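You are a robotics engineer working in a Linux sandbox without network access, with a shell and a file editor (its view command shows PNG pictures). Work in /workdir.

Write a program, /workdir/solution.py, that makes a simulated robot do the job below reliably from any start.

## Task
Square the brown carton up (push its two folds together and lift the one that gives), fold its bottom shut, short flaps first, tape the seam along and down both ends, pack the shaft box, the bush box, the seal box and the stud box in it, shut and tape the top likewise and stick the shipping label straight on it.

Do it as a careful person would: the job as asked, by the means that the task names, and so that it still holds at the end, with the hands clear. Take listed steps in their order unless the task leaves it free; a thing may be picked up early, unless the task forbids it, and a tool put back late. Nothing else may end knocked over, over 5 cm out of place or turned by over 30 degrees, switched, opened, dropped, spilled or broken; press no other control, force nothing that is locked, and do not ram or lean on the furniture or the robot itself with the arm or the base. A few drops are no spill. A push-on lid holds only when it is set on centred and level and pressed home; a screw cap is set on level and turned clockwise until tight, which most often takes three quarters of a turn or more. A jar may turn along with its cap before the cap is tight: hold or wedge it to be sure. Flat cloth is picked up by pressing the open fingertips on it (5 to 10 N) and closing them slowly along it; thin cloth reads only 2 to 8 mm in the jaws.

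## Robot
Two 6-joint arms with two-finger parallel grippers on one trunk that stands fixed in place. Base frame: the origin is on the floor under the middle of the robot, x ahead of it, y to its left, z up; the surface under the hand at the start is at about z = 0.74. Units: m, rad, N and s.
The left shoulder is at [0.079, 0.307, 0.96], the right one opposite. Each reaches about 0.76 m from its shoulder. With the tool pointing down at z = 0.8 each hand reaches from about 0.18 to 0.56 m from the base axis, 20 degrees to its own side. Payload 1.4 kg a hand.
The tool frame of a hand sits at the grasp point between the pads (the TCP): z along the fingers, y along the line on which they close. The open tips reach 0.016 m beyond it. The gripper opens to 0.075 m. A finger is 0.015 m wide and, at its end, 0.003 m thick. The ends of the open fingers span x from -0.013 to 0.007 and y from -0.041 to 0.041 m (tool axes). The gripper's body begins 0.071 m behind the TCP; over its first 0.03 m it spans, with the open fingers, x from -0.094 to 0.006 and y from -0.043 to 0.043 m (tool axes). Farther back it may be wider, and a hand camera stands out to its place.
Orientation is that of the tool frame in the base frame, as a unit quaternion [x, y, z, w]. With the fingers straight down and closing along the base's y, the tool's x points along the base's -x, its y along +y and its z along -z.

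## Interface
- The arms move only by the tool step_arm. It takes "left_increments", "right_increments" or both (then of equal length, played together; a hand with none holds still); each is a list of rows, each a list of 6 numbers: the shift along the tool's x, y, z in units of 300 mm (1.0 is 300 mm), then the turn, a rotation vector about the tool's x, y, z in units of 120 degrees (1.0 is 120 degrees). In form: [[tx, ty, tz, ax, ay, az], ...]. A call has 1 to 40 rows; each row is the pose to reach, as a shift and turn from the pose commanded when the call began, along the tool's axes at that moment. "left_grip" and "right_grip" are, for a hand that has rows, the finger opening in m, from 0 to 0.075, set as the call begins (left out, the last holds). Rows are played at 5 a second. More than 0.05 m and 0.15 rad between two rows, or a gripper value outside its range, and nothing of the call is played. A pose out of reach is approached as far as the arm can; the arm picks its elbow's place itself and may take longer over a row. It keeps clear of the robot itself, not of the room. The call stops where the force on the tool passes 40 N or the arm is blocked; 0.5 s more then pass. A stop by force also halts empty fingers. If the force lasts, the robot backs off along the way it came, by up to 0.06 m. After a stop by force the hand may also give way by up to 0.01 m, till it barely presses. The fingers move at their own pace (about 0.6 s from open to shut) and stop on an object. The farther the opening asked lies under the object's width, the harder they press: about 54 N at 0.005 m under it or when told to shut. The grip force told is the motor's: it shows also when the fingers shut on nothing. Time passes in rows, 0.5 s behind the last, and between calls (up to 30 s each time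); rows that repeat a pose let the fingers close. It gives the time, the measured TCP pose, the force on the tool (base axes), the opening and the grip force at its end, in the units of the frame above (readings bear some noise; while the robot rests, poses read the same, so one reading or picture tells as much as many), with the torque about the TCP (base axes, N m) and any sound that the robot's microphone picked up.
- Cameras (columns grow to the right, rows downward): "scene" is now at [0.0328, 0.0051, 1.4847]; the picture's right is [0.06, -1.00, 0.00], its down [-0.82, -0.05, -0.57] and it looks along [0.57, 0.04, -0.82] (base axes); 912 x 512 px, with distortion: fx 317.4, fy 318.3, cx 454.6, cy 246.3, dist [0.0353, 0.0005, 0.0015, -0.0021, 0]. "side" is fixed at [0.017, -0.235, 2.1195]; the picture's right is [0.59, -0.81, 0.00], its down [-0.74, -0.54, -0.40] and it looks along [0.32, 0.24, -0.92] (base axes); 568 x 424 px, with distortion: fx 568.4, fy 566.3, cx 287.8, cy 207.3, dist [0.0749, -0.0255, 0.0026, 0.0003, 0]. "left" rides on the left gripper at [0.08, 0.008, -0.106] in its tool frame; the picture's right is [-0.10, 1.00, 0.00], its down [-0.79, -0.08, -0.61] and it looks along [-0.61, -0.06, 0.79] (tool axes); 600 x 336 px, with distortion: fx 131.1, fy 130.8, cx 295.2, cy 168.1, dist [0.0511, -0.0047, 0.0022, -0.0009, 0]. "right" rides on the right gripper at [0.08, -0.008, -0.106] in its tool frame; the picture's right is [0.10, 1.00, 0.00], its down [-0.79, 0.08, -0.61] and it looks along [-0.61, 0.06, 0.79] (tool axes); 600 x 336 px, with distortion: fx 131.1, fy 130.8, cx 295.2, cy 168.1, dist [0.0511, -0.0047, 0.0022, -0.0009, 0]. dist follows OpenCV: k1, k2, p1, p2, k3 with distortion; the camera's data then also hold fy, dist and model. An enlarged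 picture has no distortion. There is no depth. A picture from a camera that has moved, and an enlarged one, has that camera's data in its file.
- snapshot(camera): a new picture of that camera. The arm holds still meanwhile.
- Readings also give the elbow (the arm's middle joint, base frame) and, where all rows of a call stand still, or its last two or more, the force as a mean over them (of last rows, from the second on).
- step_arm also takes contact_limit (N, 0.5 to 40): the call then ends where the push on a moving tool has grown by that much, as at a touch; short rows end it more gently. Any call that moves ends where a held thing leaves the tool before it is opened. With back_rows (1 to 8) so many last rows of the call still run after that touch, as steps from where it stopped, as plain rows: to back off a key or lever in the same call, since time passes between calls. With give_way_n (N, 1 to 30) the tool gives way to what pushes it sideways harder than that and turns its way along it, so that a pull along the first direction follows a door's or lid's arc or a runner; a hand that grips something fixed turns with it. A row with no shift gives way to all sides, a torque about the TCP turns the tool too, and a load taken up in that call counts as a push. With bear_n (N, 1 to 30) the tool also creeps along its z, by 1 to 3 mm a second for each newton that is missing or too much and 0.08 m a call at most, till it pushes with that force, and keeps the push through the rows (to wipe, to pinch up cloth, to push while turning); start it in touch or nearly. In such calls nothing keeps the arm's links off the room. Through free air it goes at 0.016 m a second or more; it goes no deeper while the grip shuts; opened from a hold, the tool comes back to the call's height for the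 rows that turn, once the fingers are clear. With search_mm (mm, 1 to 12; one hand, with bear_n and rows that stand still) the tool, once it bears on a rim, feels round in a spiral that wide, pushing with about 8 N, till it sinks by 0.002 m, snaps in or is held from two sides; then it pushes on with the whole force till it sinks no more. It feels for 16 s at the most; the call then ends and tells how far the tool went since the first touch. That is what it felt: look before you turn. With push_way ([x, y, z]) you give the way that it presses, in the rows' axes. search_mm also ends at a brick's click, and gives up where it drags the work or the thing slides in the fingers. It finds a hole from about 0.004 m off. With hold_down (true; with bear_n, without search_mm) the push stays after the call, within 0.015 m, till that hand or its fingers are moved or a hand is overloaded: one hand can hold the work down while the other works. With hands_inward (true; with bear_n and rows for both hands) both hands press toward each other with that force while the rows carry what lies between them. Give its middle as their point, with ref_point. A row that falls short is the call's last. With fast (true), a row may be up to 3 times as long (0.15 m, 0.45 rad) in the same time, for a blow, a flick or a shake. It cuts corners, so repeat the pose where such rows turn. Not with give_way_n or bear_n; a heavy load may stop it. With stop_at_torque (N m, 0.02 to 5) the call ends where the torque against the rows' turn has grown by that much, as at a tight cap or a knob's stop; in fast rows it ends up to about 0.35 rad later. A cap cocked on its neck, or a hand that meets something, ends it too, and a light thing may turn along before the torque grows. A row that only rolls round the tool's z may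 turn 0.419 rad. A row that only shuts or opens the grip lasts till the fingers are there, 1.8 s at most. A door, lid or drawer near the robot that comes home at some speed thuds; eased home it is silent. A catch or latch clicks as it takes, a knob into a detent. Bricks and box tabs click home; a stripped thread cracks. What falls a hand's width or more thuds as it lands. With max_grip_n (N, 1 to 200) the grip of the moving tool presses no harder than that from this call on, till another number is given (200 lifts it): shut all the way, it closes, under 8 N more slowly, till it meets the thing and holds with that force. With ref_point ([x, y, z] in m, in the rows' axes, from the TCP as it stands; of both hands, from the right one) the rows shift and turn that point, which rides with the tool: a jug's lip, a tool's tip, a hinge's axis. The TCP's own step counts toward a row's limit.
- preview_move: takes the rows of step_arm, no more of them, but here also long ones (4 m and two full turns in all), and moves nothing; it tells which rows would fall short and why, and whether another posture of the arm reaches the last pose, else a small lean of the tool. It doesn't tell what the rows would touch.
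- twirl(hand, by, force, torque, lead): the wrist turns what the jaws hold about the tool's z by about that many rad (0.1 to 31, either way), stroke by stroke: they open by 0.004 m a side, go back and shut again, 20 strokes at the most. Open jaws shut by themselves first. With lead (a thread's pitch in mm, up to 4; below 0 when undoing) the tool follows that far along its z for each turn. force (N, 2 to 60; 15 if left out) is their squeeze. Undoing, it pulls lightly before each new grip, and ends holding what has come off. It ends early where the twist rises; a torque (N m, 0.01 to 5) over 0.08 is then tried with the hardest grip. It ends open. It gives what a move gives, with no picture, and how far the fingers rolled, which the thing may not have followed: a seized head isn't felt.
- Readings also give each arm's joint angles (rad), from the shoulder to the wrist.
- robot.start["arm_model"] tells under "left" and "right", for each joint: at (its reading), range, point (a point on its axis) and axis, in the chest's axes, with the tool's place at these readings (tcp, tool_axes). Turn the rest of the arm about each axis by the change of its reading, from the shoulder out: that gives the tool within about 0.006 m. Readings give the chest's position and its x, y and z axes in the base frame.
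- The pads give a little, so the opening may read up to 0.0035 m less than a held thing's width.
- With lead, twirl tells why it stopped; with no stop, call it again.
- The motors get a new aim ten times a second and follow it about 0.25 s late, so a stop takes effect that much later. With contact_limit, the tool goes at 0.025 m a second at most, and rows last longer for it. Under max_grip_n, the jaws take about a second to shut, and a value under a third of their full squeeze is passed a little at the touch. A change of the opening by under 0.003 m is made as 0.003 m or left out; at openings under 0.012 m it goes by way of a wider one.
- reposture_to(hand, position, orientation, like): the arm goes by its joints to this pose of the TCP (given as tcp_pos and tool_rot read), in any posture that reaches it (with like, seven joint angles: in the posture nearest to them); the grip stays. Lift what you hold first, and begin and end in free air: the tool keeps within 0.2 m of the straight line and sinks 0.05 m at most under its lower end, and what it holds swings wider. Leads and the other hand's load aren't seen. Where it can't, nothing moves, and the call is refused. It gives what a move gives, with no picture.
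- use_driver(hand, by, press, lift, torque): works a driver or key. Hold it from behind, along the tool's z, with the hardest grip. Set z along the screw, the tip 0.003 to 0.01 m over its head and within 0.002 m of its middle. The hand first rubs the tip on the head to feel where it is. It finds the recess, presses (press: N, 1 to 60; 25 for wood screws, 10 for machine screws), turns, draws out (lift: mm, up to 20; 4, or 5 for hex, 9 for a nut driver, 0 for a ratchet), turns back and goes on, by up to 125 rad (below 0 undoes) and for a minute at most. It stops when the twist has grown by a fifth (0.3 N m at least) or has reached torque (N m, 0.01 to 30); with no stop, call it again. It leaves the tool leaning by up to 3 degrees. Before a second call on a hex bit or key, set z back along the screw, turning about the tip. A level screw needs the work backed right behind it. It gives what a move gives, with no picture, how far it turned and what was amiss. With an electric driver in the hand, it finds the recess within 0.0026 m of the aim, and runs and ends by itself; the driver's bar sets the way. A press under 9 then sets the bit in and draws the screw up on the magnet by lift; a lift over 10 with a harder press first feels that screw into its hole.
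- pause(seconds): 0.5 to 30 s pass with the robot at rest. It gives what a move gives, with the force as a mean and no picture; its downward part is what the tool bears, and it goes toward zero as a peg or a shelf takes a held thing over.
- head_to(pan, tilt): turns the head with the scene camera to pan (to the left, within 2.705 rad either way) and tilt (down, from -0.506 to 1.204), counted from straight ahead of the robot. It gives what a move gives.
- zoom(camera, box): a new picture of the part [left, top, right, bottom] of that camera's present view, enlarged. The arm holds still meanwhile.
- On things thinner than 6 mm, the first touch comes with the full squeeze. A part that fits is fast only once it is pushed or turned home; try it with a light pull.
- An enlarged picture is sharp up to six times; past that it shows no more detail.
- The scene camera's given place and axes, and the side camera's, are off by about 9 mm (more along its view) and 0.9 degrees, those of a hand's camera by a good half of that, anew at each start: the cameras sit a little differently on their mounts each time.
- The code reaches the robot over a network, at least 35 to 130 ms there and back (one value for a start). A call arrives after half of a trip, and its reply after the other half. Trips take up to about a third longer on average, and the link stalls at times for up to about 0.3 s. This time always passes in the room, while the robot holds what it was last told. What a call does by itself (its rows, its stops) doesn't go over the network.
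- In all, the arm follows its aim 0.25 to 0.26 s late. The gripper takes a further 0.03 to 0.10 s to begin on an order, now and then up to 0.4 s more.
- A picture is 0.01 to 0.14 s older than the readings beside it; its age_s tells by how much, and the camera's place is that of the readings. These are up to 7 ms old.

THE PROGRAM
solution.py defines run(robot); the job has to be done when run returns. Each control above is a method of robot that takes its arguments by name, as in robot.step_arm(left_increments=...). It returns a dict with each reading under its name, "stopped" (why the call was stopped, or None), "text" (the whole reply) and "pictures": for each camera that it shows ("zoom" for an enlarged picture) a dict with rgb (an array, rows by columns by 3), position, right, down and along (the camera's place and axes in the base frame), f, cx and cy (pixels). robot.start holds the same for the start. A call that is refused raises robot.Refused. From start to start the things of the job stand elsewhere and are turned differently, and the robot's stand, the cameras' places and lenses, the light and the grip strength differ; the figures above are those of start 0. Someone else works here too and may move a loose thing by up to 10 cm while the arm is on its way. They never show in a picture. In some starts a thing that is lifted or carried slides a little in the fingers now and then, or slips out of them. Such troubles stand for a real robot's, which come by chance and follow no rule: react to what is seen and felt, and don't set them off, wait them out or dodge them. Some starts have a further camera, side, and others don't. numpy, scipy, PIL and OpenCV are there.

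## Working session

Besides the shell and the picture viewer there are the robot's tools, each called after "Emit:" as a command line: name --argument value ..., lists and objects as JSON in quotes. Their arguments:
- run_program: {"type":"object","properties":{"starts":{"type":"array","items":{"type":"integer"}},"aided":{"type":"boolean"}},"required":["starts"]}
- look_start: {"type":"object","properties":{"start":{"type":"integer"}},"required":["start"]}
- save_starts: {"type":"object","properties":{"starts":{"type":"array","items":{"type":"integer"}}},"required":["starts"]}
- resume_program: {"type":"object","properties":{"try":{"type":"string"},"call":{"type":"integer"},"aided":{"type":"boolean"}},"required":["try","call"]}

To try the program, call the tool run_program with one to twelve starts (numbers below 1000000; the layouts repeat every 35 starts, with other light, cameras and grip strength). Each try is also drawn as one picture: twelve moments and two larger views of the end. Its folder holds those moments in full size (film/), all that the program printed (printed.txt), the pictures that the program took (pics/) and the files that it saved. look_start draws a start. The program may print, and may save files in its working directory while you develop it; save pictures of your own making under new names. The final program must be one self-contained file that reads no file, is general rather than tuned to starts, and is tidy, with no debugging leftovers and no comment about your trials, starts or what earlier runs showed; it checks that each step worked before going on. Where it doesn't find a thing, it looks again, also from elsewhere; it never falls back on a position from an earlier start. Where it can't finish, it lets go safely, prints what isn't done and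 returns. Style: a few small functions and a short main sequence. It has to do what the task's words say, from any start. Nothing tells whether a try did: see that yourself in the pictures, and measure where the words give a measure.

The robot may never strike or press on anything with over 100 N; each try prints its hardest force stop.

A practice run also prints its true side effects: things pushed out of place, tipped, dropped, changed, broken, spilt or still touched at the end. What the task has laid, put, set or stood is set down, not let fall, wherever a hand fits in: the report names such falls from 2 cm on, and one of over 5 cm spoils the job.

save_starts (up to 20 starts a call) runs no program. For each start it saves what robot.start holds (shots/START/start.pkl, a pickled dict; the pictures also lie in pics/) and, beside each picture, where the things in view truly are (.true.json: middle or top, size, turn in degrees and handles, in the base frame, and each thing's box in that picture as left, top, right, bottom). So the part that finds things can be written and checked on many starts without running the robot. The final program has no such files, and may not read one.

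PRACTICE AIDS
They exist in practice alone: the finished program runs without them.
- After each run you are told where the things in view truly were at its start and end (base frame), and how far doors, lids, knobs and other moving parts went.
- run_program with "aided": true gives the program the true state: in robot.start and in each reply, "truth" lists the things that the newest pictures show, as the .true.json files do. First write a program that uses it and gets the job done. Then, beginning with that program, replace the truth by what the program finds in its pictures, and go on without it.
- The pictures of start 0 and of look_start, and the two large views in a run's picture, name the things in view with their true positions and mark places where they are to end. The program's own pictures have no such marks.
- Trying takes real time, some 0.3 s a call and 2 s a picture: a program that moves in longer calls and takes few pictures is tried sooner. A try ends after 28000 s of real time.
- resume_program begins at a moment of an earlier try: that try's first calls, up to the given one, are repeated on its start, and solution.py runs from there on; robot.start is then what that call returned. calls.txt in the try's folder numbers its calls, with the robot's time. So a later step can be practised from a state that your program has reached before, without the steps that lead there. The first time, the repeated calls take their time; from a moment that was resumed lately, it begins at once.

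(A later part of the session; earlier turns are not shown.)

```bash
cd /workdir; sed -n 860,1290p src/e_job.py
```

```text
            return
    log('NOT CUT')


def lay_tape(rig, end):
    """Lays one strip up the right end, along the seam and down the left end, and cuts it."""
    stroke, rig.heard = persist(rig, lambda: bring_gun(rig, end)), ''
    tape_right_end(rig, stroke)
    tape_seam(rig, stroke)
    log('seam', rig.heard.count('rip'), rig.heard.count('snap'))
    tape_left_end(rig, stroke)
    stroke.pull = np.zeros(3)
    stroke.roll(0.15, -0.06, -25, step=0.015)
    stroke.brace = None
    rig.shift(left=0.05 * Z)
    rig.retire('left')
    stroke.roll(0.165, -0.055, -25, step=0.015)
    stroke.roll(0.17, 0.04, -35, step=0.02)
    log('taped', rig.heard.count('rip'), rig.heard.count('snap'), flaps(truth(rig)))


def tape(rig, end):
    lay_tape(rig, end)
    park_gun(rig)
    if not is_taped(rig, end):
        raise Trouble('the tape did not stay on all the way')


def slide_shut(rig, shape, goal, serves):
    """Slides the taped carton toward the goal until its place serves."""
    height, back = (2 * WIDTH + 0.003, -0.03) if shape == 'tipped' else (CREASE[shape.split()[0]] + 0.003, -0.06)
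    points = {hand: [[x, y * SIGN[hand], height] for x, y in ((0, 0.1), (back, 0.095), (back, 0.06), (back, 0.03))] for hand in HANDS}
    for tries in range(5):
        C = find_carton(rig, shape)
        if serves(C, tries):
            return C
        drag(rig, C, goal, points, 7 + 2 * (shape == 'top shut'))
    raise Trouble('the carton could not be slid into place')


def turn_taped(rig, number, before, after):
    """Brings the carton, taped at the bottom, to the station and turns it by a quarter."""
    goal = rig.places['station']
    start = slide_shut(rig, before, goal, lambda C, tries: turn_plan(rig, number, C, goal)[0] > 0.001 - 0.003 * tries or near(C, goal, 0.012, 4))
    turn_over(rig, number, start, before, after)


# ---------------------------------------------------------------- the boxes

def box_grasp(name, azimuth, lean, along=0.0):
    return pose([along, 0, max(0.021, BOXES[name][2] - 0.016)], aim(azimuth, lean))


def work_space(rig):
    """The blocks that the carton will sweep and the balls of the left hand, as far as they come near the table."""
    F, S, A, B, T = (rig.places[name] for name in ('carton', 'squaring', 'station', 'bench', 'bottom taping'))
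    blocks = [flat_room(between(F, S, s)) for s in (0, 0.5, 1)]
    blocks += [block(between(C, T, s), [-0.115, -0.15, 0], [0.115, 0.15, 0.2]) for s in (0, 0.5, 1) for C in (A, B)]
    blocks += [block(S, [-0.145, 0, 0], [0.145, 0.19, 0.2]), block(A, [-0.16, -0.15, 0], [0.16, 0.15, 0.2]),
               block(B, [0, -0.3, 0], [0.45, 0.17, 0.2])]
    poses = [at_fold(S, 'left', LEFT_FOLD + out * Y, lean) for out in (0, 0.03) for lean in (45, 62)]
    for number, start in ((1, S), (2, A), (3, A)):
        roll = turn_plan(rig, number, start, A, tuple(BOXES))[1].get('left', -60)
        poses += [clamp(C, 'left', p, a + roll, out) for C, p, a in quarter_turn(number, start, A) for out in (0, 0.03)]
    balls = arm_balls('left', np.array([joints('left', T) for T in poses]), hand_balls(0.04)).reshape(-1, 4) + [0, 0, 0, 0.018]
    return blocks, balls[balls[:, 2] - balls[:, 3] < TABLE + 0.05]


def stands_clear(name, place, space):
    return clearance(balls_of(name, place)[None], *space)[0]


def box_grasps(rig, name, place, leans=(0, 15, -15, 30, 45), along=0.0, least=0.003):
    """Those of the grasps with these leans that the arm can make at this place of the box, the best first."""
    grasps = [pose(R=turn(Z, flip)) @ box_grasp(name, 0, lean, along) for lean in leans for flip in (0, 180)]
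    opening = min(0.075, BOXES[name][1] + 0.03)
    rated = [(rig.rate('left', [moved(place @ G, up * Z) for up in (0.005, 0.065)], (name,), opening), G) for G in grasps]
    return [G for spare, G in sorted(rated, key=lambda pair: -min(pair[0], 0.008)) if spare > least]


def packing_grasps(rig, name, place, least=0.003):
    return box_grasps(rig, name, place, PACKING[name][2:3], PACKING[name][3], least)


def is_free(rig, name, place, room):
    balls = balls_of(name, moved(place, 0.005 * Z))
    return on_table(rig, balls) > min(0.02, on_table(rig, balls_of(name, rig.places[name]))) and clearance(balls[None], rig.obstacles((name, 'table')))[0] > room


def carry_box(rig, name, space):
    """Takes a box to the nearest free place outside the space, if possible lying so that it can be packed from there."""
    B = rig.places[name]
    grasps = box_grasps(rig, name, B)
    places = spots(np.arange(0.2, 0.66, 0.025), np.arange(0.25, 0.74, 0.025), (0, -30, 30, -60, -90)) if grasps else []
    places = sorted((T for T in places if stands_clear(name, T, space) > 0.004), key=lambda T: gap(T, B)[0])
    for ready in (True, False):
        for place in places:
            if is_free(rig, name, place, 0.022) and (not ready or packing_grasps(rig, name, place, 0.007)):
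                for G in grasps:
                    P = place @ pose(R=turn(Z, 180 * (G[0, 0] > 0)))
                    if rig.rate('left', [moved(P @ G, up * Z) for up in (0.005, 0.065)], (name,), 0.075) > 0.004:
                        if pick(rig, 'left', name, G, BOXES[name][1], 15):
                            set_down(rig, 'left', P)
                        return True
    return False


def slide_box(rig, name, place, T):
    """Slides a box to the place with the fingertips, whose pose is T, on its top."""
    end = place @ np.linalg.inv(rig.places[name]) @ T
    slide(rig, {'left': [between(T, end, share) for share in (0, 0.2, 0.45, 0.7, 1)]}, 6, 5)


def pull_box(rig, name, space):
    """Slides a box that the jaws cannot take to where they can, or else out of the space."""
    B = rig.places[name]
    away = unit((B[:3, 3] - shoulder('left')) * [1, 1, 0])
    azimuth = np.degrees(np.arctan2(away[1], away[0]))
    edge = (0.013 - np.array(BOXES[name]) / 2) * np.clip(2 * away @ B[:3, :3], -1, 1)
    touches = [tip(put(B, share * edge + BOXES[name][2] * Z) + 0.005 * away * (roll == 0), aim(azimuth + skew, lean, roll=roll))
               for share in (0, 0.5, 1) for roll in (0, 90, -90) for skew in (0, -25, 25) for lean in (15, 25, 31, 37, 0, -12)]
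    T = best(touches, lambda T: min(0.008, rig.rate('left', [moved(T, up * Z) for up in (0.005, 0.025)], (name,))), -1)
    places = [moved(B, -distance * turn(Z, way) @ away) for distance in (0.04, 0.07, 0.1, 0.14, 0.18) for way in (0, -25, 25, -50, 50, -75, 75, -100, 100, -140, 140, 180)]
    places = [P for P in places if rig.rate('left', moved(T, 0.01 * Z), (name,)) > -0.004 and all(is_free(rig, name, between(B, P, s), 0.012 * s - 0.004) for s in (0.3, 0.6, 1))
              and rig.rate('left', moved(P @ np.linalg.inv(B) @ T, 0.01 * Z), (name,)) > 0.004]
    for serves in (lambda P: stands_clear(name, P, space) > 0.01 and packing_grasps(rig, name, P, 0.008),
                   lambda P: box_grasps(rig, name, P, least=0.008) and not box_grasps(rig, name, B),
                   lambda P: stands_clear(name, P, space) > 0.015 > stands_clear(name, B, space)):
        place = next(filter(serves, places), None)
        if place is not None:
            slide_box(rig, name, place, T)
            return True
    return False


def shift_box(rig, name, space):
    """Moves a box out of the space and within reach, or else a neighbour that hinders this; False if nothing can be moved."""
    if carry_box(rig, name, space) or pull_box(rig, name, space):
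        return True
    for side in (0.1, 0.19):
        zone = [block(flat(*rig.places[name][:2, 3], 0), [-0.19, -0.1, 0], [0.1, side, 0.1])]
        neighbours = [other for other in BOXES if other != name and other in rig.blocks and stands_clear(other, rig.places[other], (zone, None)) < 0]
        if any(way(rig, other, (space[0] + zone, space[1])) for way in (carry_box, pull_box) for other in neighbours):
            return True
    return False


def clear_boxes(rig, zone, space):
    """Moves the boxes that stand in the zone to outside the space, but for those that cannot be moved yet."""
    for _ in range(10):
        names = [name for name in BOXES if stands_clear(name, find(rig, name), zone) < -0.004]
        names.sort(key=lambda name: (not box_grasps(rig, name, rig.places[name]), -BOXES[name][2]))
        if not any(persist(rig, lambda: shift_box(rig, name, space)) for name in names):
            return log('left in the way', [(name, stands_clear(name, rig.places[name], zone)) for name in names])
    raise Trouble('the boxes could not be moved out of the way')


def place_flat(rig):
    """Slides the flat carton to where it can be squared, and moves the boxes out of the way."""
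    goal = rig.places['squaring'] @ pose(-RUN_UP)
    least = min(0.004, rate_squaring(rig, rig.places['squaring'], rig.places['station']) - 0.001)
    for tries in range(5):
        C, space = find_tube(rig)[0], work_space(rig)
        if gap(C, goal)[0] < 0.025 + 0.005 * tries and rate_squaring(rig, C @ pose(RUN_UP), rig.places['station']) > least - 0.003 * tries ** 2:
            clear_boxes(rig, space, space)
            return find_tube(rig)[0]
        clear_boxes(rig, (space[0][:3], None), space)
        drag(rig, C, goal, {'left': [[0, 0.04, 0.01]], 'right': [[0, -0.2, 0.01], [0, -0.15, 0.01]]}, 6)
        rig.retire('right')
    raise Trouble('the flat carton could not be slid into place')


# For each box: its place across and along the carton, the hand's lean and where along the box it grips.
PACKING = {'shaft box': (0.036, -0.064, 32, -0.004), 'bush box': (-0.036, -0.074, 32, -0.012),
           'seal box': (0.035, 0.03, -8, 0.012), 'stud box': (-0.036, 0.024, -5, 0.02)}


def take_box(rig, name):
    for _ in range(6):
        grasps = packing_grasps(rig, name, find(rig, name))
        if grasps and pick(rig, 'left', name, grasps[0], BOXES[name][1], 15):
            return
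        if not grasps and not shift_box(rig, name, ([block(rig.places['carton'], [-0.11, -0.3, 0], [0.11, 0.16, 0.2])], None)):
            break
    raise Trouble(f'the {name} could not be taken')


def inside(C, name, x, y, z, side, pitch=0):
    """The left hand that holds a box at this place in the carton, tilted across and along it."""
    return C @ pose([x, y, z], turn(Y, -side) @ turn(X, -pitch) @ turn(Z, -90)) @ box_grasp(name, 0, *PACKING[name][2:])


def lower_box(rig, C, name):
    """Lowers the box into the carton, tilted as far as the arm's reach asks for, and leaves it there.

    If a finger comes down on the box beside it, it goes down once more, nearer to the wall."""
    across, along, lean, _ = PACKING[name]
    above, below, pitch = (along + 0.01, along, 0) if lean > 0 else (along, along + 0.01, 20)
    over = 0.087 - box_grasp(name, 0, 0)[2, 3]

    def tilted(x, y, z, pitch=0):
        return best([inside(C, name, x, y, z, side, pitch) for side in (0, 8, 15, 22)], lambda T: min(0.2, margin('left', T)), -0.1)

    way = [tilted(x * across, above, z, share * pitch) for x, z, share in ((0, 0.215, 1), (0, 0.14, 0.75), (0.35, over + 0.024, 0.6))]
    rig.travel('left', way[0], step=0.03)
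    try:
        rig.track({'left': way}, cap=5)
        for x in (across, 1.2 * across):
            rig.track({'left': [tilted(x, above, z, 0.6 * pitch) for z in (over, 0.036)]}, cap=5, tries=2)
            low = tilted(x, below, 0.016, 0.1 * pitch)
            rig.track({'left': low}, cap=4)
            rig.move({'left': moved(rig.told['left'], -0.011 * Z)}, 0.006)
            log('lowered', name, x, rig.at('left')[2, 3] - low[2, 3] + 0.009)
            if rig.at('left')[2, 3] < low[2, 3] + 0.009:
                break
        release(rig, 'left', C @ flat(across, along, -90, 0.007), 0.012)
    except Slipped as slip:
        print(slip)
    height = rig.at('left')[2, 3]
    rig.insist({'left': [T for T in (tilted(across, along, 0.05, 0.6 * pitch), way[2], way[1]) if T[2, 3] > height] + way[:1]}, 0.025)


def pack(rig, name):
    """Puts a box into the carton; if it is then not seen in there, it is looked for on the table."""
    rig.retire('right')
    for _ in range(3):
        find_carton(rig, 'top open')
        C = on_bench(rig)
        persist(rig, lambda: (take_box(rig, name), lower_box(rig, C, name)))
        rig.blocks.pop(name, None)
        if is_packed(rig, C, name):
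            return
    raise Trouble(f'the {name} is not in the carton')


# ---------------------------------------------------------------- the label

def label_grasp(pitch, skew, roll, along=-0.044, up=0.0, opening=0.0):
    """The jaws, one above the other, with the lower fingertip at this place in the label's frame."""
    return tip([along, 0, up] + opening / 2 * turn(Y, pitch) @ Z, turn(Y, pitch) @ turn(Z, skew) @ aim(0, 90, roll=roll))


def label_gap(pitch):
    """How far the lower fingertip goes below the label's free end, and the opening that keeps the upper one above it."""
    below = 0.015 * np.tan(np.radians(pitch)) + 0.014
    return below, min(0.075, (below + 0.014) / np.cos(np.radians(pitch)))


def before_label(pitch, skew, roll, along, up=0.0):
    below, opening = label_gap(pitch)
    return label_grasp(pitch, skew, roll, along, up - below, opening)


def label_ways(rig):
    """The pitches, skews and rolls at which the right hand can take the label, the flattest first."""
    def reaches(way):
        poses = [F @ before_label(*way, *at) for at in ((-0.078, 0), (-0.04, 0), (-0.06, 0.07))]
        return rig.rate('right', poses, ('feeder', 'carton'), label_gap(way[0])[1]) > 0.005 and rig.allows('right', F @ before_label(*way, -0.08))

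    F = rig.places['label']
    ways = (next(filter(reaches, ((pitch, skew, roll) for pitch in range(10, 61, 5))), None) for skew in range(-45, 46, 15) for roll in (90, -90))
    return sorted(filter(None, ways), key=awkwardness)


def awkwardness(way):
    return max(way[0], 20) + 0.2 * abs(way[1])


def sticking_aim(rig, P, T, least):
    """How the left hand can press on the label at its place P while the right one holds it with the pose T; None if it cannot."""
    holding = [T, moved(T, -0.05 * P[:3, 0])]
    if rig.rate('right', holding + [moved(T, 0.07 * Z)], ('carton',), 0.01) > least:
        for R in (aim(azimuth, lean) for azimuth in (-40, -70, -10) for lean in (25, 45)):
            presses = [tip(put(P, [x, 0, 0.02]), R) for x in (0.045, 0.01, -0.045)]
            if rig.rate('left', presses, ('carton',)) > least and apart(presses[:2], holding) > 0.01 + least:
                return R
    return None


def label_plan(rig, C, ways, least):
    """The first of the ways that serves for this place of the carton, the label's place, the pitch for laying it and the left hand's aim."""
    for way in ways if standing_room(rig, C, 0.1) > least else ():
        for slope in (30, 40):
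            for P in (C @ flat(side * 0.045, 0, yaw, CREASE['top'] + 0.0035) for side in (-1, 1) for yaw in (90, -90)):
                R = sticking_aim(rig, P, P @ label_grasp(slope, *way[1:], up=0.008), least)
                if R is not None:
                    return way, P, slope, R
    return None


def place_for_label(rig):
    """Slides the finished carton to where the label can be put on, and gives the plan for that."""
    def cost(C, least):
        plan = label_plan(rig, C, ways, least)
        return awkwardness(plan[0]) if plan else 200

    ways = label_ways(rig)
    ease, goal = highest(FINISHING, lambda C: -cost(C, 0.012))
    C = slide_shut(rig, 'top shut', goal, lambda C, tries: cost(C, 0.008 - 0.003 * tries) < min(199, 8 + 6 * tries - ease))
    return next(filter(None, (label_plan(rig, C, ways, least) for least in (0.008, 0.002, -0.004))))


def take_label(rig, *way):
    """Feels for the feeder's wall with the lower fingertip, shuts the jaws on the label clear of the feeder's lip and peels it off."""
    F, (below, opening) = find_label(rig), label_gap(way[0])
    rig.travel('right', F @ before_label(*way, -0.078, below + 0.025), opening)
    rig.track({'right': [F @ before_label(*way, *at) for at in ((-0.078, below), (-0.078, 0), (-0.078, 0), (-0.052, 0))]}, cap=3, step=0.008)
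    rig.move({'right': moved(rig.told['right'], 0.032 * F[:3, 0])}, 0.005)
    wall = put(np.linalg.inv(F), put(rig.at('right') @ np.linalg.inv(before_label(*way, 0)), 0 * X))[0]
    log('wall', wall)
    for share in (1, 0.65, 0.3):
        rig.track({'right': F @ label_grasp(*way, wall - 0.0175, -below * share, opening * share)}, cap=3, tries=2, step=0.006, grip={'right': opening * share})
    rig.move({'right': moved(rig.told['right'], (F @ (label_grasp(*way, up=0.002) - label_grasp(*way, up=-0.3 * below, opening=0.3 * opening)))[:3, 3])},
             0.004, grip={'right': 0}, wait=5, max_grip_n=30)
    rig.insist({'right': moved(rig.told['right'], 0.1 * Z)}, 0.012)


def hold_label(rig, P, way):
    """Lays the label on its place P, drawing back so that it cannot buckle, until the camera sees it lie straight; gives where it lies."""
    stages, aimed = ((0.01, 0.1), (-0.015, 0.065), (-0.032, 0.035), (-0.044, 0.014)), P
    rig.load['right'] = np.array([[0, 0, 0.04, 0.035]])
    rig.travel('right', P @ label_grasp(*way, *stages[0]), step=0.025)
    rig.load['right'] = NOTHING
    for tries in range(4):
        rig.track({'right': [aimed @ label_grasp(*way, *at) for at in stages]}, cap=3, step=0.012)
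        lies = find_laid_label(rig, P)
        if lies is not None:
            if near(lies, P, 0.008 + 0.005 * tries, 2.5 + tries):
                return lies
            aimed = P @ between(np.eye(4), np.linalg.inv(lies) @ P, 0.8) @ np.linalg.inv(P) @ aimed
        rig.move({'right': [moved(rig.told['right'], (along + 0.044) * P[:3, 0] + (up - 0.014) * Z) for along, up in stages[::-1]]}, 0.015)
    raise Trouble('the label could not be laid straight')


def press_label(rig, P, R, places):
    """Presses the label on with the left fingertip, spot by spot; the fingertip stays on the last."""
    rows = []
    for x in places:
        T = tip(put(P, [x, 0, 0]), R)
        rows += [moved(T, 0.015 * Z), T, pushing('left', T, -6 * Z), pushing('left', T, -6.1 * Z), T, moved(T, 0.015 * Z)]
    rig.move({'left': rows[:-2]}, 0.012)


def stick_label(rig):
    """The right hand lays the label on the carton and lets go once the left one has pressed its far half on."""
    rig.retire()
    (pitch, skew, roll), P, slope, R = place_for_label(rig)
    log('label plan', pitch, skew, roll, P[:3, 3], yaw_of(P), slope)
    rig.retire()
    if label_waits(rig):
        take_label(rig, pitch, skew, roll)
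    lies = hold_label(rig, P, (slope, skew, roll))
    rig.travel('left', tip(put(P, [0.045, 0, 0.03]), R), 0)
    press_label(rig, lies, R, (0.045, 0.025, 0.008))
    rig.grip('right', 0.012)
    rig.move({'right': moved(rig.told['right'], 0.004 * Z - 0.04 * P[:3, 0])}, 0.008)
    rig.shift(left=0.05 * Z, right=0.05 * Z - 0.01 * P[:3, 0])
    rig.places.update(label=P, pressing=pose(R=R))


def check_label(rig):
    """Where the label lies, which must be straight on the carton."""
    rig.retire()
    lies = find_laid_label(rig, rig.places['label'])
    if lies is None or not near(lies, rig.places['label'], 0.03, 8):
        raise Trouble('the label does not sit straight on the carton')
    return lies


def smooth_label(rig):
    lies, R = check_label(rig), rig.places['pressing'][:3, :3]
    rig.travel('left', tip(put(lies, [0.006, 0, 0.03]), R), 0)
    press_label(rig, lies, R, (0.006, -0.012, -0.03, -0.047))
    rig.shift(left=0.05 * Z)
    check_label(rig)


STEPS = (
    ('looking over the table', survey),
    ('readying the tape gun', ready_gun),
    ('clearing the table', lambda rig: (choose_places(rig), place_flat(rig))),
    ('squaring the carton', square_up),
    ('turning it bottom up', turn_bottom_up),
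    ('folding the short bottom flaps', lambda rig: fold_short_flaps(rig, 'bottom')),
    ('folding the long bottom flaps', lambda rig: fold_long_flaps(rig, 'bottom')),
    ('taping the bottom', lambda rig: tape(rig, 'bottom')),
    ('tipping it over', lambda rig: turn_taped(rig, 2, 'bottom shut', 'tipped')),
    ('standing it upright', lambda rig: turn_taped(rig, 3, 'tipped', 'top open')),
    *((f'packing the {name}', lambda rig, name=name: pack(rig, name)) for name in BOXES),
    ('folding the short top flaps', lambda rig: fold_short_flaps(rig, 'top')),
    ('folding the long top flaps', lambda rig: fold_long_flaps(rig, 'top')),
    ('taping the top', lambda rig: tape(rig, 'top')),
    ('putting the tape gun back', return_gun),
    ('sticking the label on', stick_label),
    ('pressing the label down', smooth_label),
)


def let_go(rig):
    """Sets down what a hand still holds where it was taken from, and takes the hands aside."""
    try:
        for hand, name in list(rig.holds.items()):
            set_down(rig, hand, rig.places[name])
        rig.withdraw()
    except (Trouble, rig.robot.Refused) as trouble:
        print(f'The hands could not be taken clear: {trouble}.')


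def attempt(rig, step):
    """Does a step; after trouble the hands are taken aside and it is begun anew, twice at the most."""
    for _ in range(2):
        try:
            return step(rig)
        except Trouble as trouble:
            print(f'Once more: {trouble}.')
            log('RETRY', rig.n, trouble, shot(rig, f'retry{rig.n}'))
            let_go(rig)
    return step(rig)


def run(robot):
    rig = Rig(robot)
    for number, (_, step) in enumerate(STEPS):
        try:
            attempt(rig, step)
        except (Trouble, robot.Refused) as trouble:
            print(f'Gave up: {trouble}. Not done: ' + ', '.join(name for name, _ in STEPS[number:]) + '.')
            return let_go(rig)
    print('The carton is packed, taped and labelled.')
```

```bash
cd /workdir; cat src/c_things.py; sed -n 1,330p src/d_see.py
```

```text
# ---------------------------------------------------------------- the things

# The carton's frame lies on the table under the middle of its walls, x across it and y along its seam.
LENGTH, WIDTH, DEPTH, FLAP = 0.122, 0.087, 0.0505, 0.086   # half sizes of the walls, and a flap's length
CREASE = {'bottom': FLAP + 2 * DEPTH, 'top': 2 * DEPTH + 0.002}   # height of the long creases with that end up
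BOXES = {'shaft box': (0.096, 0.052, 0.05), 'bush box': (0.072, 0.046, 0.034),
         'seal box': (0.056, 0.05, 0.026), 'stud box': (0.084, 0.032, 0.028)}
SHAPES = {name: [([-a / 2, -b / 2, 0], [a / 2, b / 2, c])] for name, (a, b, c) in BOXES.items()}
SHAPES.update({
    'gun': [([-0.154, -0.03, 0.01], [-0.02, -0.004, 0.048]), ([-0.02, -0.05, 0], [0.096, 0.063, 0.058]),
            ([0.09, -0.064, 0], [0.154, -0.015, 0.058])],
    'feeder': [([-0.087, -0.069, 0], [0.069, 0.069, 0.083])],
    'tipped': [([-0.137, -0.125, 0], [0.137, 0.125, 0.178])]})
for end, height in CREASE.items():
    walls = ([-0.09, -0.125, 0], [0.09, 0.125, height + 0.003])
    SHAPES[end + ' shut'] = [walls]
    SHAPES[end + ' ajar'] = [(walls[0], [0.09, 0.125, height + 0.06])]
    SHAPES[end + ' open'] = SHAPES[end + ' folded'] = [([-0.09, -0.125, 0], [0.09, 0.125, height + FLAP])]

# The gun's frame lies under its middle as it rests on its side, x from the handle toward the roller.
ROLLER, HANDLE = np.array([0.141, -0.05, 0.029]), np.array([-0.05, -0.0168, 0.025])
GUN_BALLS = np.vstack([rod([-0.14, -0.0168, 0.029], [-0.03, -0.0168, 0.029], 0.018, 6),
                       rod([0.141, -0.05, 0.013], [0.141, -0.05, 0.045], 0.0125, 3),
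                       rod([0.08, -0.03, 0.013], [0.125, -0.04, 0.013], 0.012, 3)]
                      + [rod([0.04 + 0.033 * np.cos(a), 0.0075 + 0.033 * np.sin(a), 0.024],
                             [0.04 + 0.033 * np.cos(a), 0.0075 + 0.033 * np.sin(a), 0.035], 0.024, 2)
                         for a in np.arange(8) * np.pi / 4])


def balls_of(name, T=np.eye(4)):
    """Balls that fill the gun or a box, whose frame is T."""
    if name == 'gun':
        balls = GUN_BALLS
    else:
        a, b, c = BOXES[name]
        balls = np.vstack([rod([0.012 - a / 2, y, z], [a / 2 - 0.012, y, z], 0.013, 4)
                           for y in (0.012 - b / 2, b / 2 - 0.012) for z in (0.013, c - 0.012)])
    return np.c_[put(T, balls[:, :3]), balls[:, 3]]


def note(rig, name, T, shape=None):
    """Keeps where a thing is, for the arms to go round it."""
    rig.places[name] = T
    rig.blocks[name] = [block(T, *corners) for corners in SHAPES[shape or name]]
    rig.shape = shape or rig.shape
    return T


def note_tube(rig, C, shear):
    """Keeps where the carton lies on its long wall, opened by this angle."""
    reach = 2 * WIDTH * turn(X, -shear) @ -Y
    rig.places['carton'] = C
    rig.blocks['carton'] = [block(C, [-0.137, min(0, reach[1]) - LENGTH, 0], [0.137, max(0, reach[1]) + LENGTH, max(0.014, reach[2] + 0.005)])]
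    return C, shear


# ---------------------------------------------------------------- seeing

# Colours by brightness (against the wood), red over green and green over blue (against grey), all as logarithms.
COLOURS = {
    'grey': lambda bright, red, yellow: np.hypot(red - 0.03, yellow - 0.03) < 0.19,
    'white': lambda bright, red, yellow: (np.hypot(red - 0.03, yellow - 0.03) < 0.19) & (bright > 0.15),
    'black': lambda bright, red, yellow: (bright < -0.75) & (yellow < 0.45) & (red < 0.35),
    'brown': lambda bright, red, yellow: (abs(red - 0.26) < 0.15) & (abs(yellow - 0.43) < 0.22),
    'orange': lambda bright, red, yellow: (red > 0.32) & (yellow > 1.5 * red + 0.03),
    'red': lambda bright, red, yellow: (red > yellow + 0.25) | (red > 0.6) & (red > 0.9 * yellow),
    'reddish': lambda bright, red, yellow: (red > yellow + 0.05) & (red > 0.15),
    'blue': lambda bright, red, yellow: yellow < -0.2,
    'green': lambda bright, red, yellow: (red < -0.15) & (yellow > 0.24),
    'yellow': lambda bright, red, yellow: (red < 0.32) & (yellow > 0.75)}
PLATE = np.array([0.156, 0.409, 0.89])   # the front left corner of the plate that carries the arms


class View:
    """A picture with its camera; grey is how a grey thing looks in it."""

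    def __init__(self, picture, error=np.eye(4), grey=(0, 0, 0)):
        self.eye = pose(picture['position'], np.column_stack([picture[k] for k in ('right', 'down', 'along')])) @ error
        self.focus = np.array([picture['f'], picture.get('fy', picture['f'])])
        self.middle = np.array([picture['cx'], picture['cy']])
        self.lens = np.array(picture.get('dist', np.zeros(5)), float)
        light = np.log(cv2.GaussianBlur(np.float32(picture['rgb']), (0, 0), 1.1) + 2)
        self.tones = np.dstack([light.mean(2), -np.diff(light)]) - np.float32(grey)
        self.size = np.array(light.shape[1::-1])
        brown = self.shows('brown')
        self.tones[..., 0] -= np.percentile(self.tones[brown, 0], 65) if brown.sum() > 500 else np.median(self.tones[..., 0])
        self.hidden = np.zeros_like(brown)

    def shows(self, colour):
        return COLOURS[colour](*np.moveaxis(self.tones, -1, 0))

    def pinkness(self):
        """Above zero on card, below it on wood."""
        return 1.5 * self.tones[..., 1] - self.tones[..., 2] + 0.08

    def pixels(self, points):
        d = (np.asarray(points, float) - self.eye[:3, 3]) @ self.eye[:3, :3]
        x, y = (np.clip(d[..., k] / np.maximum(d[..., 2], 0.02), -3, 3) for k in (0, 1))
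        k1, k2, p1, p2, k3 = self.lens
        r = x * x + y * y
        s = 1 + r * (k1 + r * (k2 + r * k3))
        bent = np.stack([x * s + 2 * p1 * x * y + p2 * (r + 2 * x * x), y * s + p1 * (r + 2 * y * y) + 2 * p2 * x * y], -1)
        return self.middle + self.focus * bent

    def sample(self, image, pixels):
        uv = np.float32(pixels).reshape(-1, pixels.shape[-2], 2)
        values = cv2.remap(np.float32(image), uv, None, cv2.INTER_LINEAR, borderMode=cv2.BORDER_REPLICATE)
        return values.reshape(pixels.shape[:-1] + image.shape[2:])

    def contains(self, pixels):
        return ((pixels > 0) & (pixels < self.size - 1)).all(-1)

    def plan(self, mask, z, step=0.004):
        """A mask of the picture laid on a level plane, and where each of its cells lies."""
        points = np.stack(np.meshgrid(np.arange(0.1, 1.05, step), np.arange(-0.85, 0.85, step), z, indexing='ij'), -1)[:, :, 0]
        pixels = self.pixels(points)
        return (self.sample(mask, pixels) > 0.5) & self.contains(pixels), points

    def cover(self, faces, shrink=1):
        """The pixels that these four-sided faces fill, in a picture that many times smaller."""
        mask = np.zeros(-(-self.size[::-1] // shrink), np.uint8)
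        for corners in np.int32(np.round(16 * self.pixels(faces) / shrink)):
            cv2.fillConvexPoly(mask, corners, 1, shift=4)
        return mask.view(bool)

    def shade(self, balls):
        """The pixels that these balls fill."""
        mask = np.zeros(self.size[::-1], np.uint8)
        depths = (balls[:, :3] - self.eye[:3, 3]) @ self.eye[:3, 2]
        for centre, radius in zip(self.pixels(balls[:, :3]), self.focus[0] * (balls[:, 3] + 0.018) / np.maximum(depths, 0.05)):
            cv2.circle(mask, tuple(map(int, centre)), int(radius), 1, -1)
        return mask.view(bool)


def look(rig, point=None, radius=None):
    """A new head picture, enlarged round the point if one is given."""
    if point is None:
        rig.wide = rig.call('snapshot', camera='scene')['pictures']['scene']
        return head_view(rig, rig.wide)
    wide = View(rig.wide, rig.mount)
    half = min(wide.size[1] / 2, wide.focus[1] * radius / np.linalg.norm(point - wide.eye[:3, 3])) * wide.size / wide.size[1]
    middle = np.clip(wide.pixels(point), half, wide.size - half)
    box = [int(round(v)) for v in (*(middle - half), *(middle + half))]
    return head_view(rig, rig.call('zoom', camera='scene', box=box)['pictures']['zoom'])


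def head_view(rig, picture):
    """A picture of the head camera, with what the robot and its loads hide in it."""
    view = View(picture, rig.mount, rig.grey)
    view.hidden = view.cover(face(PLATE * [1, -1, 1] + 0.004 * X, -0.15 * X, 2 * PLATE[1] * Y)[None])
    for hand in HANDS:
        balls = arm_balls(hand, joints(hand, rig.at(hand)), rig.riding(hand))[0]
        dull = view.shows('grey') | view.shows('black')
        view.hidden |= dull & (view.shade(np.vstack([balls[:10], np.r_[shoulder(hand), 0.07]])) | view.shade(balls[10:]) & ~view.shows('white'))
        if len(rig.load[hand]):
            view.hidden |= view.shade(balls[-len(rig.load[hand]):]) & ~view.shows('brown')
    view.hidden = ndimage.binary_dilation(view.hidden, iterations=2)
    return view


def hand_view(rig, hand):
    """A new picture of a hand's camera, whose colour cast is told by the wood and the card in it."""
    picture = rig.call('snapshot', camera=hand)['pictures'][hand]
    view = View(picture)
    view = View(picture, grey=(np.median(view.tones[view.shows('brown')], 0) - [0, 0.27, 0.48]) * [0, 1, 1] if view.shows('brown').any() else 0 * Z)
    view.hidden = (view.shows('grey') | view.shows('black')) & ~view.shows('white')
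    return view


def patches(mask, least=1):
    """The connected parts of a mask, the largest first."""
    labels, _ = ndimage.label(mask)
    sizes = np.bincount(labels.ravel())
    return [labels == i for i in np.argsort(-sizes) if i and sizes[i] >= least]


# ---------------------------------------------------------------- fitting shapes to pictures

def face(corner, a, b):
    return np.add(corner, [0 * a, a, a + b, b])


def cuboid(low, high):
    a, b, c = np.diag(np.subtract(high, low))
    return np.array([face(low + c, a, b), face(low, a, c), face(low, b, c), face(low + b, a, c), face(low + a, b, c)])


def disc(centre, radius):
    rim = np.array([centre + radius * turn(Z, a) @ X for a in range(0, 361, 30)])
    return np.array([[centre, *rim[k:k + 3]] for k in range(0, 12, 2)])


def placed(shape, values):
    """The faces of a shape; the values are its x, y and yaw, and then those that bend it."""
    return put(flat(*values[:3]), shape(*values[3:]))


def climb(score, values, steps, rounds=4):
    """The values with the highest score near these, and that score."""
    values = np.array(values, float)
    top = score(values)
    moves = [sign * move for move in np.diag(steps) if move.any() for sign in (1, -1)]
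    for scale in 0.5 ** np.arange(rounds):
        for _ in range(10):
            before = top
            for move in moves:
                trial = score(values + scale * move)
                if trial > top:
                    top, values = trial, values + scale * move
            if top == before:
                break
    return top, values


def fit_outline(view, signs, shape, starts, steps):
    """Lays a shape over the pixels that speak for it (signs above 0) and off those that speak against it."""
    small = cv2.blur(signs, (2, 2))[::2, ::2]

    def score(values):
        return small[view.cover(placed(shape, values), 2)].sum()

    starts = sorted(starts, key=score, reverse=True)[:6]
    rough = max((climb(score, values, steps, 3) for values in starts), key=lambda pair: pair[0])[1]
    return climb(score, rough, np.divide(steps, 4), 3)[1]


def agreement(view, signs, faces):
    """How well the picture bears out these faces (1 at best), and the share of them that it shows."""
    inside = view.cover(faces)
    rim = ndimage.binary_dilation(inside, iterations=12) & ~ndimage.binary_dilation(inside, iterations=3)
    known = abs(signs[inside]).sum() + 1
    spilt = np.maximum(signs[rim], 0).sum() / (abs(signs[rim]).sum() + 1)
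    shown = view.contains(view.pixels(faces)).mean() * (1 - view.hidden[inside].sum() / (inside.sum() + 1))
    return signs[inside].sum() / known - spilt, shown


def edge_pieces(faces, count=6):
    """The sides of the faces, each cut into pieces, as pairs of points."""
    shares = (np.arange(count)[:, None] + [0.1, 0.9]) / count
    return (faces[:, :, None, None] + shares[..., None] * (np.roll(faces, -1, 1) - faces)[:, :, None, None]).reshape(-1, 2, 3)


def in_sight(view, pieces, faces):
    """Which pieces of edge neither the faces nor the arms hide."""
    eye, points = view.eye[:3, 3], pieces.reshape(-1, 3)
    frames = np.stack([faces[:, 1] - faces[:, 0], faces[:, 3] - faces[:, 0]], -1)
    inverses = np.linalg.inv(np.concatenate([frames, unit_rows(np.cross(frames[..., 0], frames[..., 1]))[..., None]], -1))
    start = np.einsum('fij,fj->fi', inverses, eye - faces[:, 0])[:, None]
    way = np.einsum('fij,nj->fni', inverses, points - eye)
    share = -start[..., 2] / (way[..., 2] + 1e-12)
    met = (start + share[..., None] * way)[..., :2]
    behind = ((share < 0.997) & (abs(met - 0.5) < 0.5).all(-1)).any(0).reshape(-1, 2).any(1)
    pixels = view.pixels(pieces)
    covered = view.sample(cv2.dilate(np.uint8(view.hidden), np.ones((13, 13))), pixels).any(1)
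    return ~behind & ~covered & view.contains(pixels).all(1)


def unit_rows(vectors):
    return vectors / (np.linalg.norm(vectors, axis=-1, keepdims=True) + 1e-12)


def contrasts(view, pixels, reach):
    """For pieces of edge: their normals, and how sharp an edge lies at each whole pixel within reach beside them."""
    normals = unit_rows((pixels[:, 1] - pixels[:, 0]) @ [[0, 1], [-1, 0]])
    along = np.linspace(pixels[:, 0], pixels[:, 1], 12, axis=1)
    across = np.arange(-reach - 1, reach + 2)[:, None, None] * normals[:, None, None]
    profiles = view.sample(view.tones, along[:, None] + across).mean(2) * [1, 2, 2]
    return normals, np.linalg.norm(profiles[:, 2:] - profiles[:, :-2], axis=-1)


def edge_marks(view, faces, weights=1):
    """The weighted lengths of the pieces of edge that should show of these faces, and how sharp each of them is."""
    pieces = edge_pieces(faces)
    weights = in_sight(view, pieces, faces) * weights
    pixels = view.pixels(pieces[weights > 0])
    sharp = contrasts(view, pixels, 2)[1].max(1) if len(pixels) else np.zeros(0)
    return weights[weights > 0] * np.linalg.norm(pixels[:, 1] - pixels[:, 0], axis=1), sharp


def sharpness(view, faces, weights=1):
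    lengths, sharp = edge_marks(view, faces, weights)
    return lengths @ (sharp / (sharp + 0.2) - 0.3)


def fit_edges(view, shape, values, spread, reach=22):
    """Moves a shape, by about this spread, so that most of its edges come to lie on sharp ones in the picture."""
    faces = placed(shape, values)
    seen = in_sight(view, edge_pieces(faces), faces)
    if seen.sum() < 6:
        return values
    pixels = view.pixels(edge_pieces(faces)[seen])
    normals, sharp = contrasts(view, pixels, reach)
    marks = sharp / (sharp + 0.12) * np.linalg.norm(pixels[:, 1] - pixels[:, 0], axis=1)[:, None] / 40
    slopes = np.array([((view.pixels(edge_pieces(placed(shape, values + move))[seen]) - pixels).mean(1) * normals).sum(1) for move in np.diag(spread)])
    chance, kept = np.random.default_rng(0), np.zeros((1, len(values)))
    for width in np.geomspace(1.2, 0.04, 12):
        guesses = chance.choice(kept, 600) + chance.normal(0, width, (600, len(values))) * (chance.random((600, len(values))) < 0.6)
        offsets = np.clip(np.int32(guesses @ slopes + reach + 0.5), 0, 2 * reach)
        scores = ndimage.gaussian_filter1d(marks, 0.8 + 1.5 * width, axis=1)[np.arange(len(marks)), offsets].sum(1)
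        kept = guesses[np.argsort(0.25 * (guesses ** 2).sum(1) - scores)[:20]]
    return values + kept.mean(0) * spread


Sighting = namedtuple('Sighting', 'quality place bends')


class Looks:
    """What a thing looks like: its shape, which may bend in these ways, and the signs that a picture gives of it.

    A good fit is believed at once, a fair one only if more looks give no better."""

    def __init__(self, shape, signs, radius, bends=((),), steps=(), refine=None, good=0.72, fair=0.52, period=180):
        self.shape, self.signs, self.radius, self.bends, self.refine = shape, signs, radius, bends, refine
        self.steps, self.good, self.fair, self.period = np.r_[0.07 * radius, 0.07 * radius, 8, steps], good, fair, period
        self.middle = shape(*bends[0]).mean((0, 1))

    def match(self, view, place, share=0.75, yaws=(0,)):
        """The best fit near this place; it counts for nothing unless the picture shows that share of the thing."""
        view.eye[2, 3] += TABLE - place[2, 3]
        signs = np.float32(self.signs(view))
        turned = [place @ pose(self.middle, turn(Z, yaw)) @ pose(-self.middle) for yaw in yaws]
        values = fit_outline(view, signs, self.shape, [np.r_[T[:2, 3], yaw_of(T), bend] for T in turned for bend in self.bends], self.steps)
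        if self.refine:
            values = self.refine(view, signs, self.shape, values)
        quality, shown = agreement(view, signs, placed(self.shape, values))
        if self.refine:
            lengths, sharp = edge_marks(view, placed(self.shape, values))
            quality = 0.3 * quality + 0.7 * lengths @ (sharp > 0.07) / (lengths.sum() + 1)
        log('   match', values, round(quality, 2), round(shown, 2), keep_match(self, view, values, quality, shown))
        return Sighting(quality * (shown > share), flat(*values[:3], place[2, 3]), values[3:])

    def check(self, rig, place, *options):
        return self.match(look(rig, put(place, self.middle), self.radius), place, *options)

    def likely_places(self, view, z):
        """The places at this height that look most like the thing, the best first."""
        mask, points = view.plan(self.signs(view) > 0.5, z + self.middle[2])
        faces = self.shape(*self.bends[0]) - self.middle
        half, scores = int(np.linalg.norm(faces[..., :2], axis=-1).max() / 0.004) + 5, 0
        for yaw in range(0, self.period, 15):
            inside = np.zeros((2 * half + 1,) * 2, np.uint8)
            for corners in put(flat(0, 0, yaw), faces)[..., 1::-1]:
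                cv2.fillConvexPoly(inside, np.int32(np.round(half + corners / 0.004)), 1)
            kernel = 2.0 * inside - cv2.dilate(inside, np.ones((7, 7)))
            scores = np.maximum(scores, cv2.filter2D(np.float32(mask), -1, kernel, borderType=cv2.BORDER_CONSTANT))
        least = max(6, 0.1 * scores.max())
        while scores.max() > least:
            point = points[np.unravel_index(scores.argmax(), scores.shape)]
            scores[np.linalg.norm(points - point, axis=-1) < 0.6 * self.radius] = 0
            yield point

    def sightings(self, rig, name, guess, z):
        """Looks where the thing should be, then again with the arms aside, then all over the table, then with the head turned."""
        if guess is not None:
            yield self.check(rig, guess)
            for hand in sorted(HANDS, key=lambda hand: gap(rig.at(hand), guess)[0]):
                if rig.retire(hand):
                    yield self.check(rig, guess)
        others = [b for other in ('gun', 'leaflet') if other != name for b in rig.blocks.get(other, ())]
        about = pose(R=np.eye(3) if guess is None else guess[:3, :3]) @ pose(-self.middle)
        for pan in (0, 0.3, -0.3):
            view = turn_head(rig, pan)
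            for height in sorted({z, z if guess is None else guess[2, 3]}, reverse=True):
                points = [p for p in self.likely_places(view, height) if clearance(np.r_[p, 0][None, None], others)[0] > 0.01]
                for point in points[:3]:
                    yield self.check(rig, moved(about, point), 0.5, range(10 - self.period // 2, self.period // 2, 20))

    def search(self, rig, name, guess=None, z=TABLE):
        """The thing's place and how it is bent; the more looks it takes, the less good the best of them need be."""
        found = Sighting(0, None, ())
        for count, sighting in enumerate(self.sightings(rig, name, guess, z)):
            found = max(found, sighting, key=lambda fit: fit.quality)
            if found.quality > max(self.fair, self.good - 0.05 * count):
                break
        if rig.head[0]:
            turn_head(rig, 0)
        if found.quality < self.fair:
            raise Trouble(f'the {name} is not to be seen as it should be')
        return found.place, found.bends


def turn_head(rig, pan, tilt=1.05):
    if rig.head != (pan, tilt):
        rig.head = pan, tilt
```

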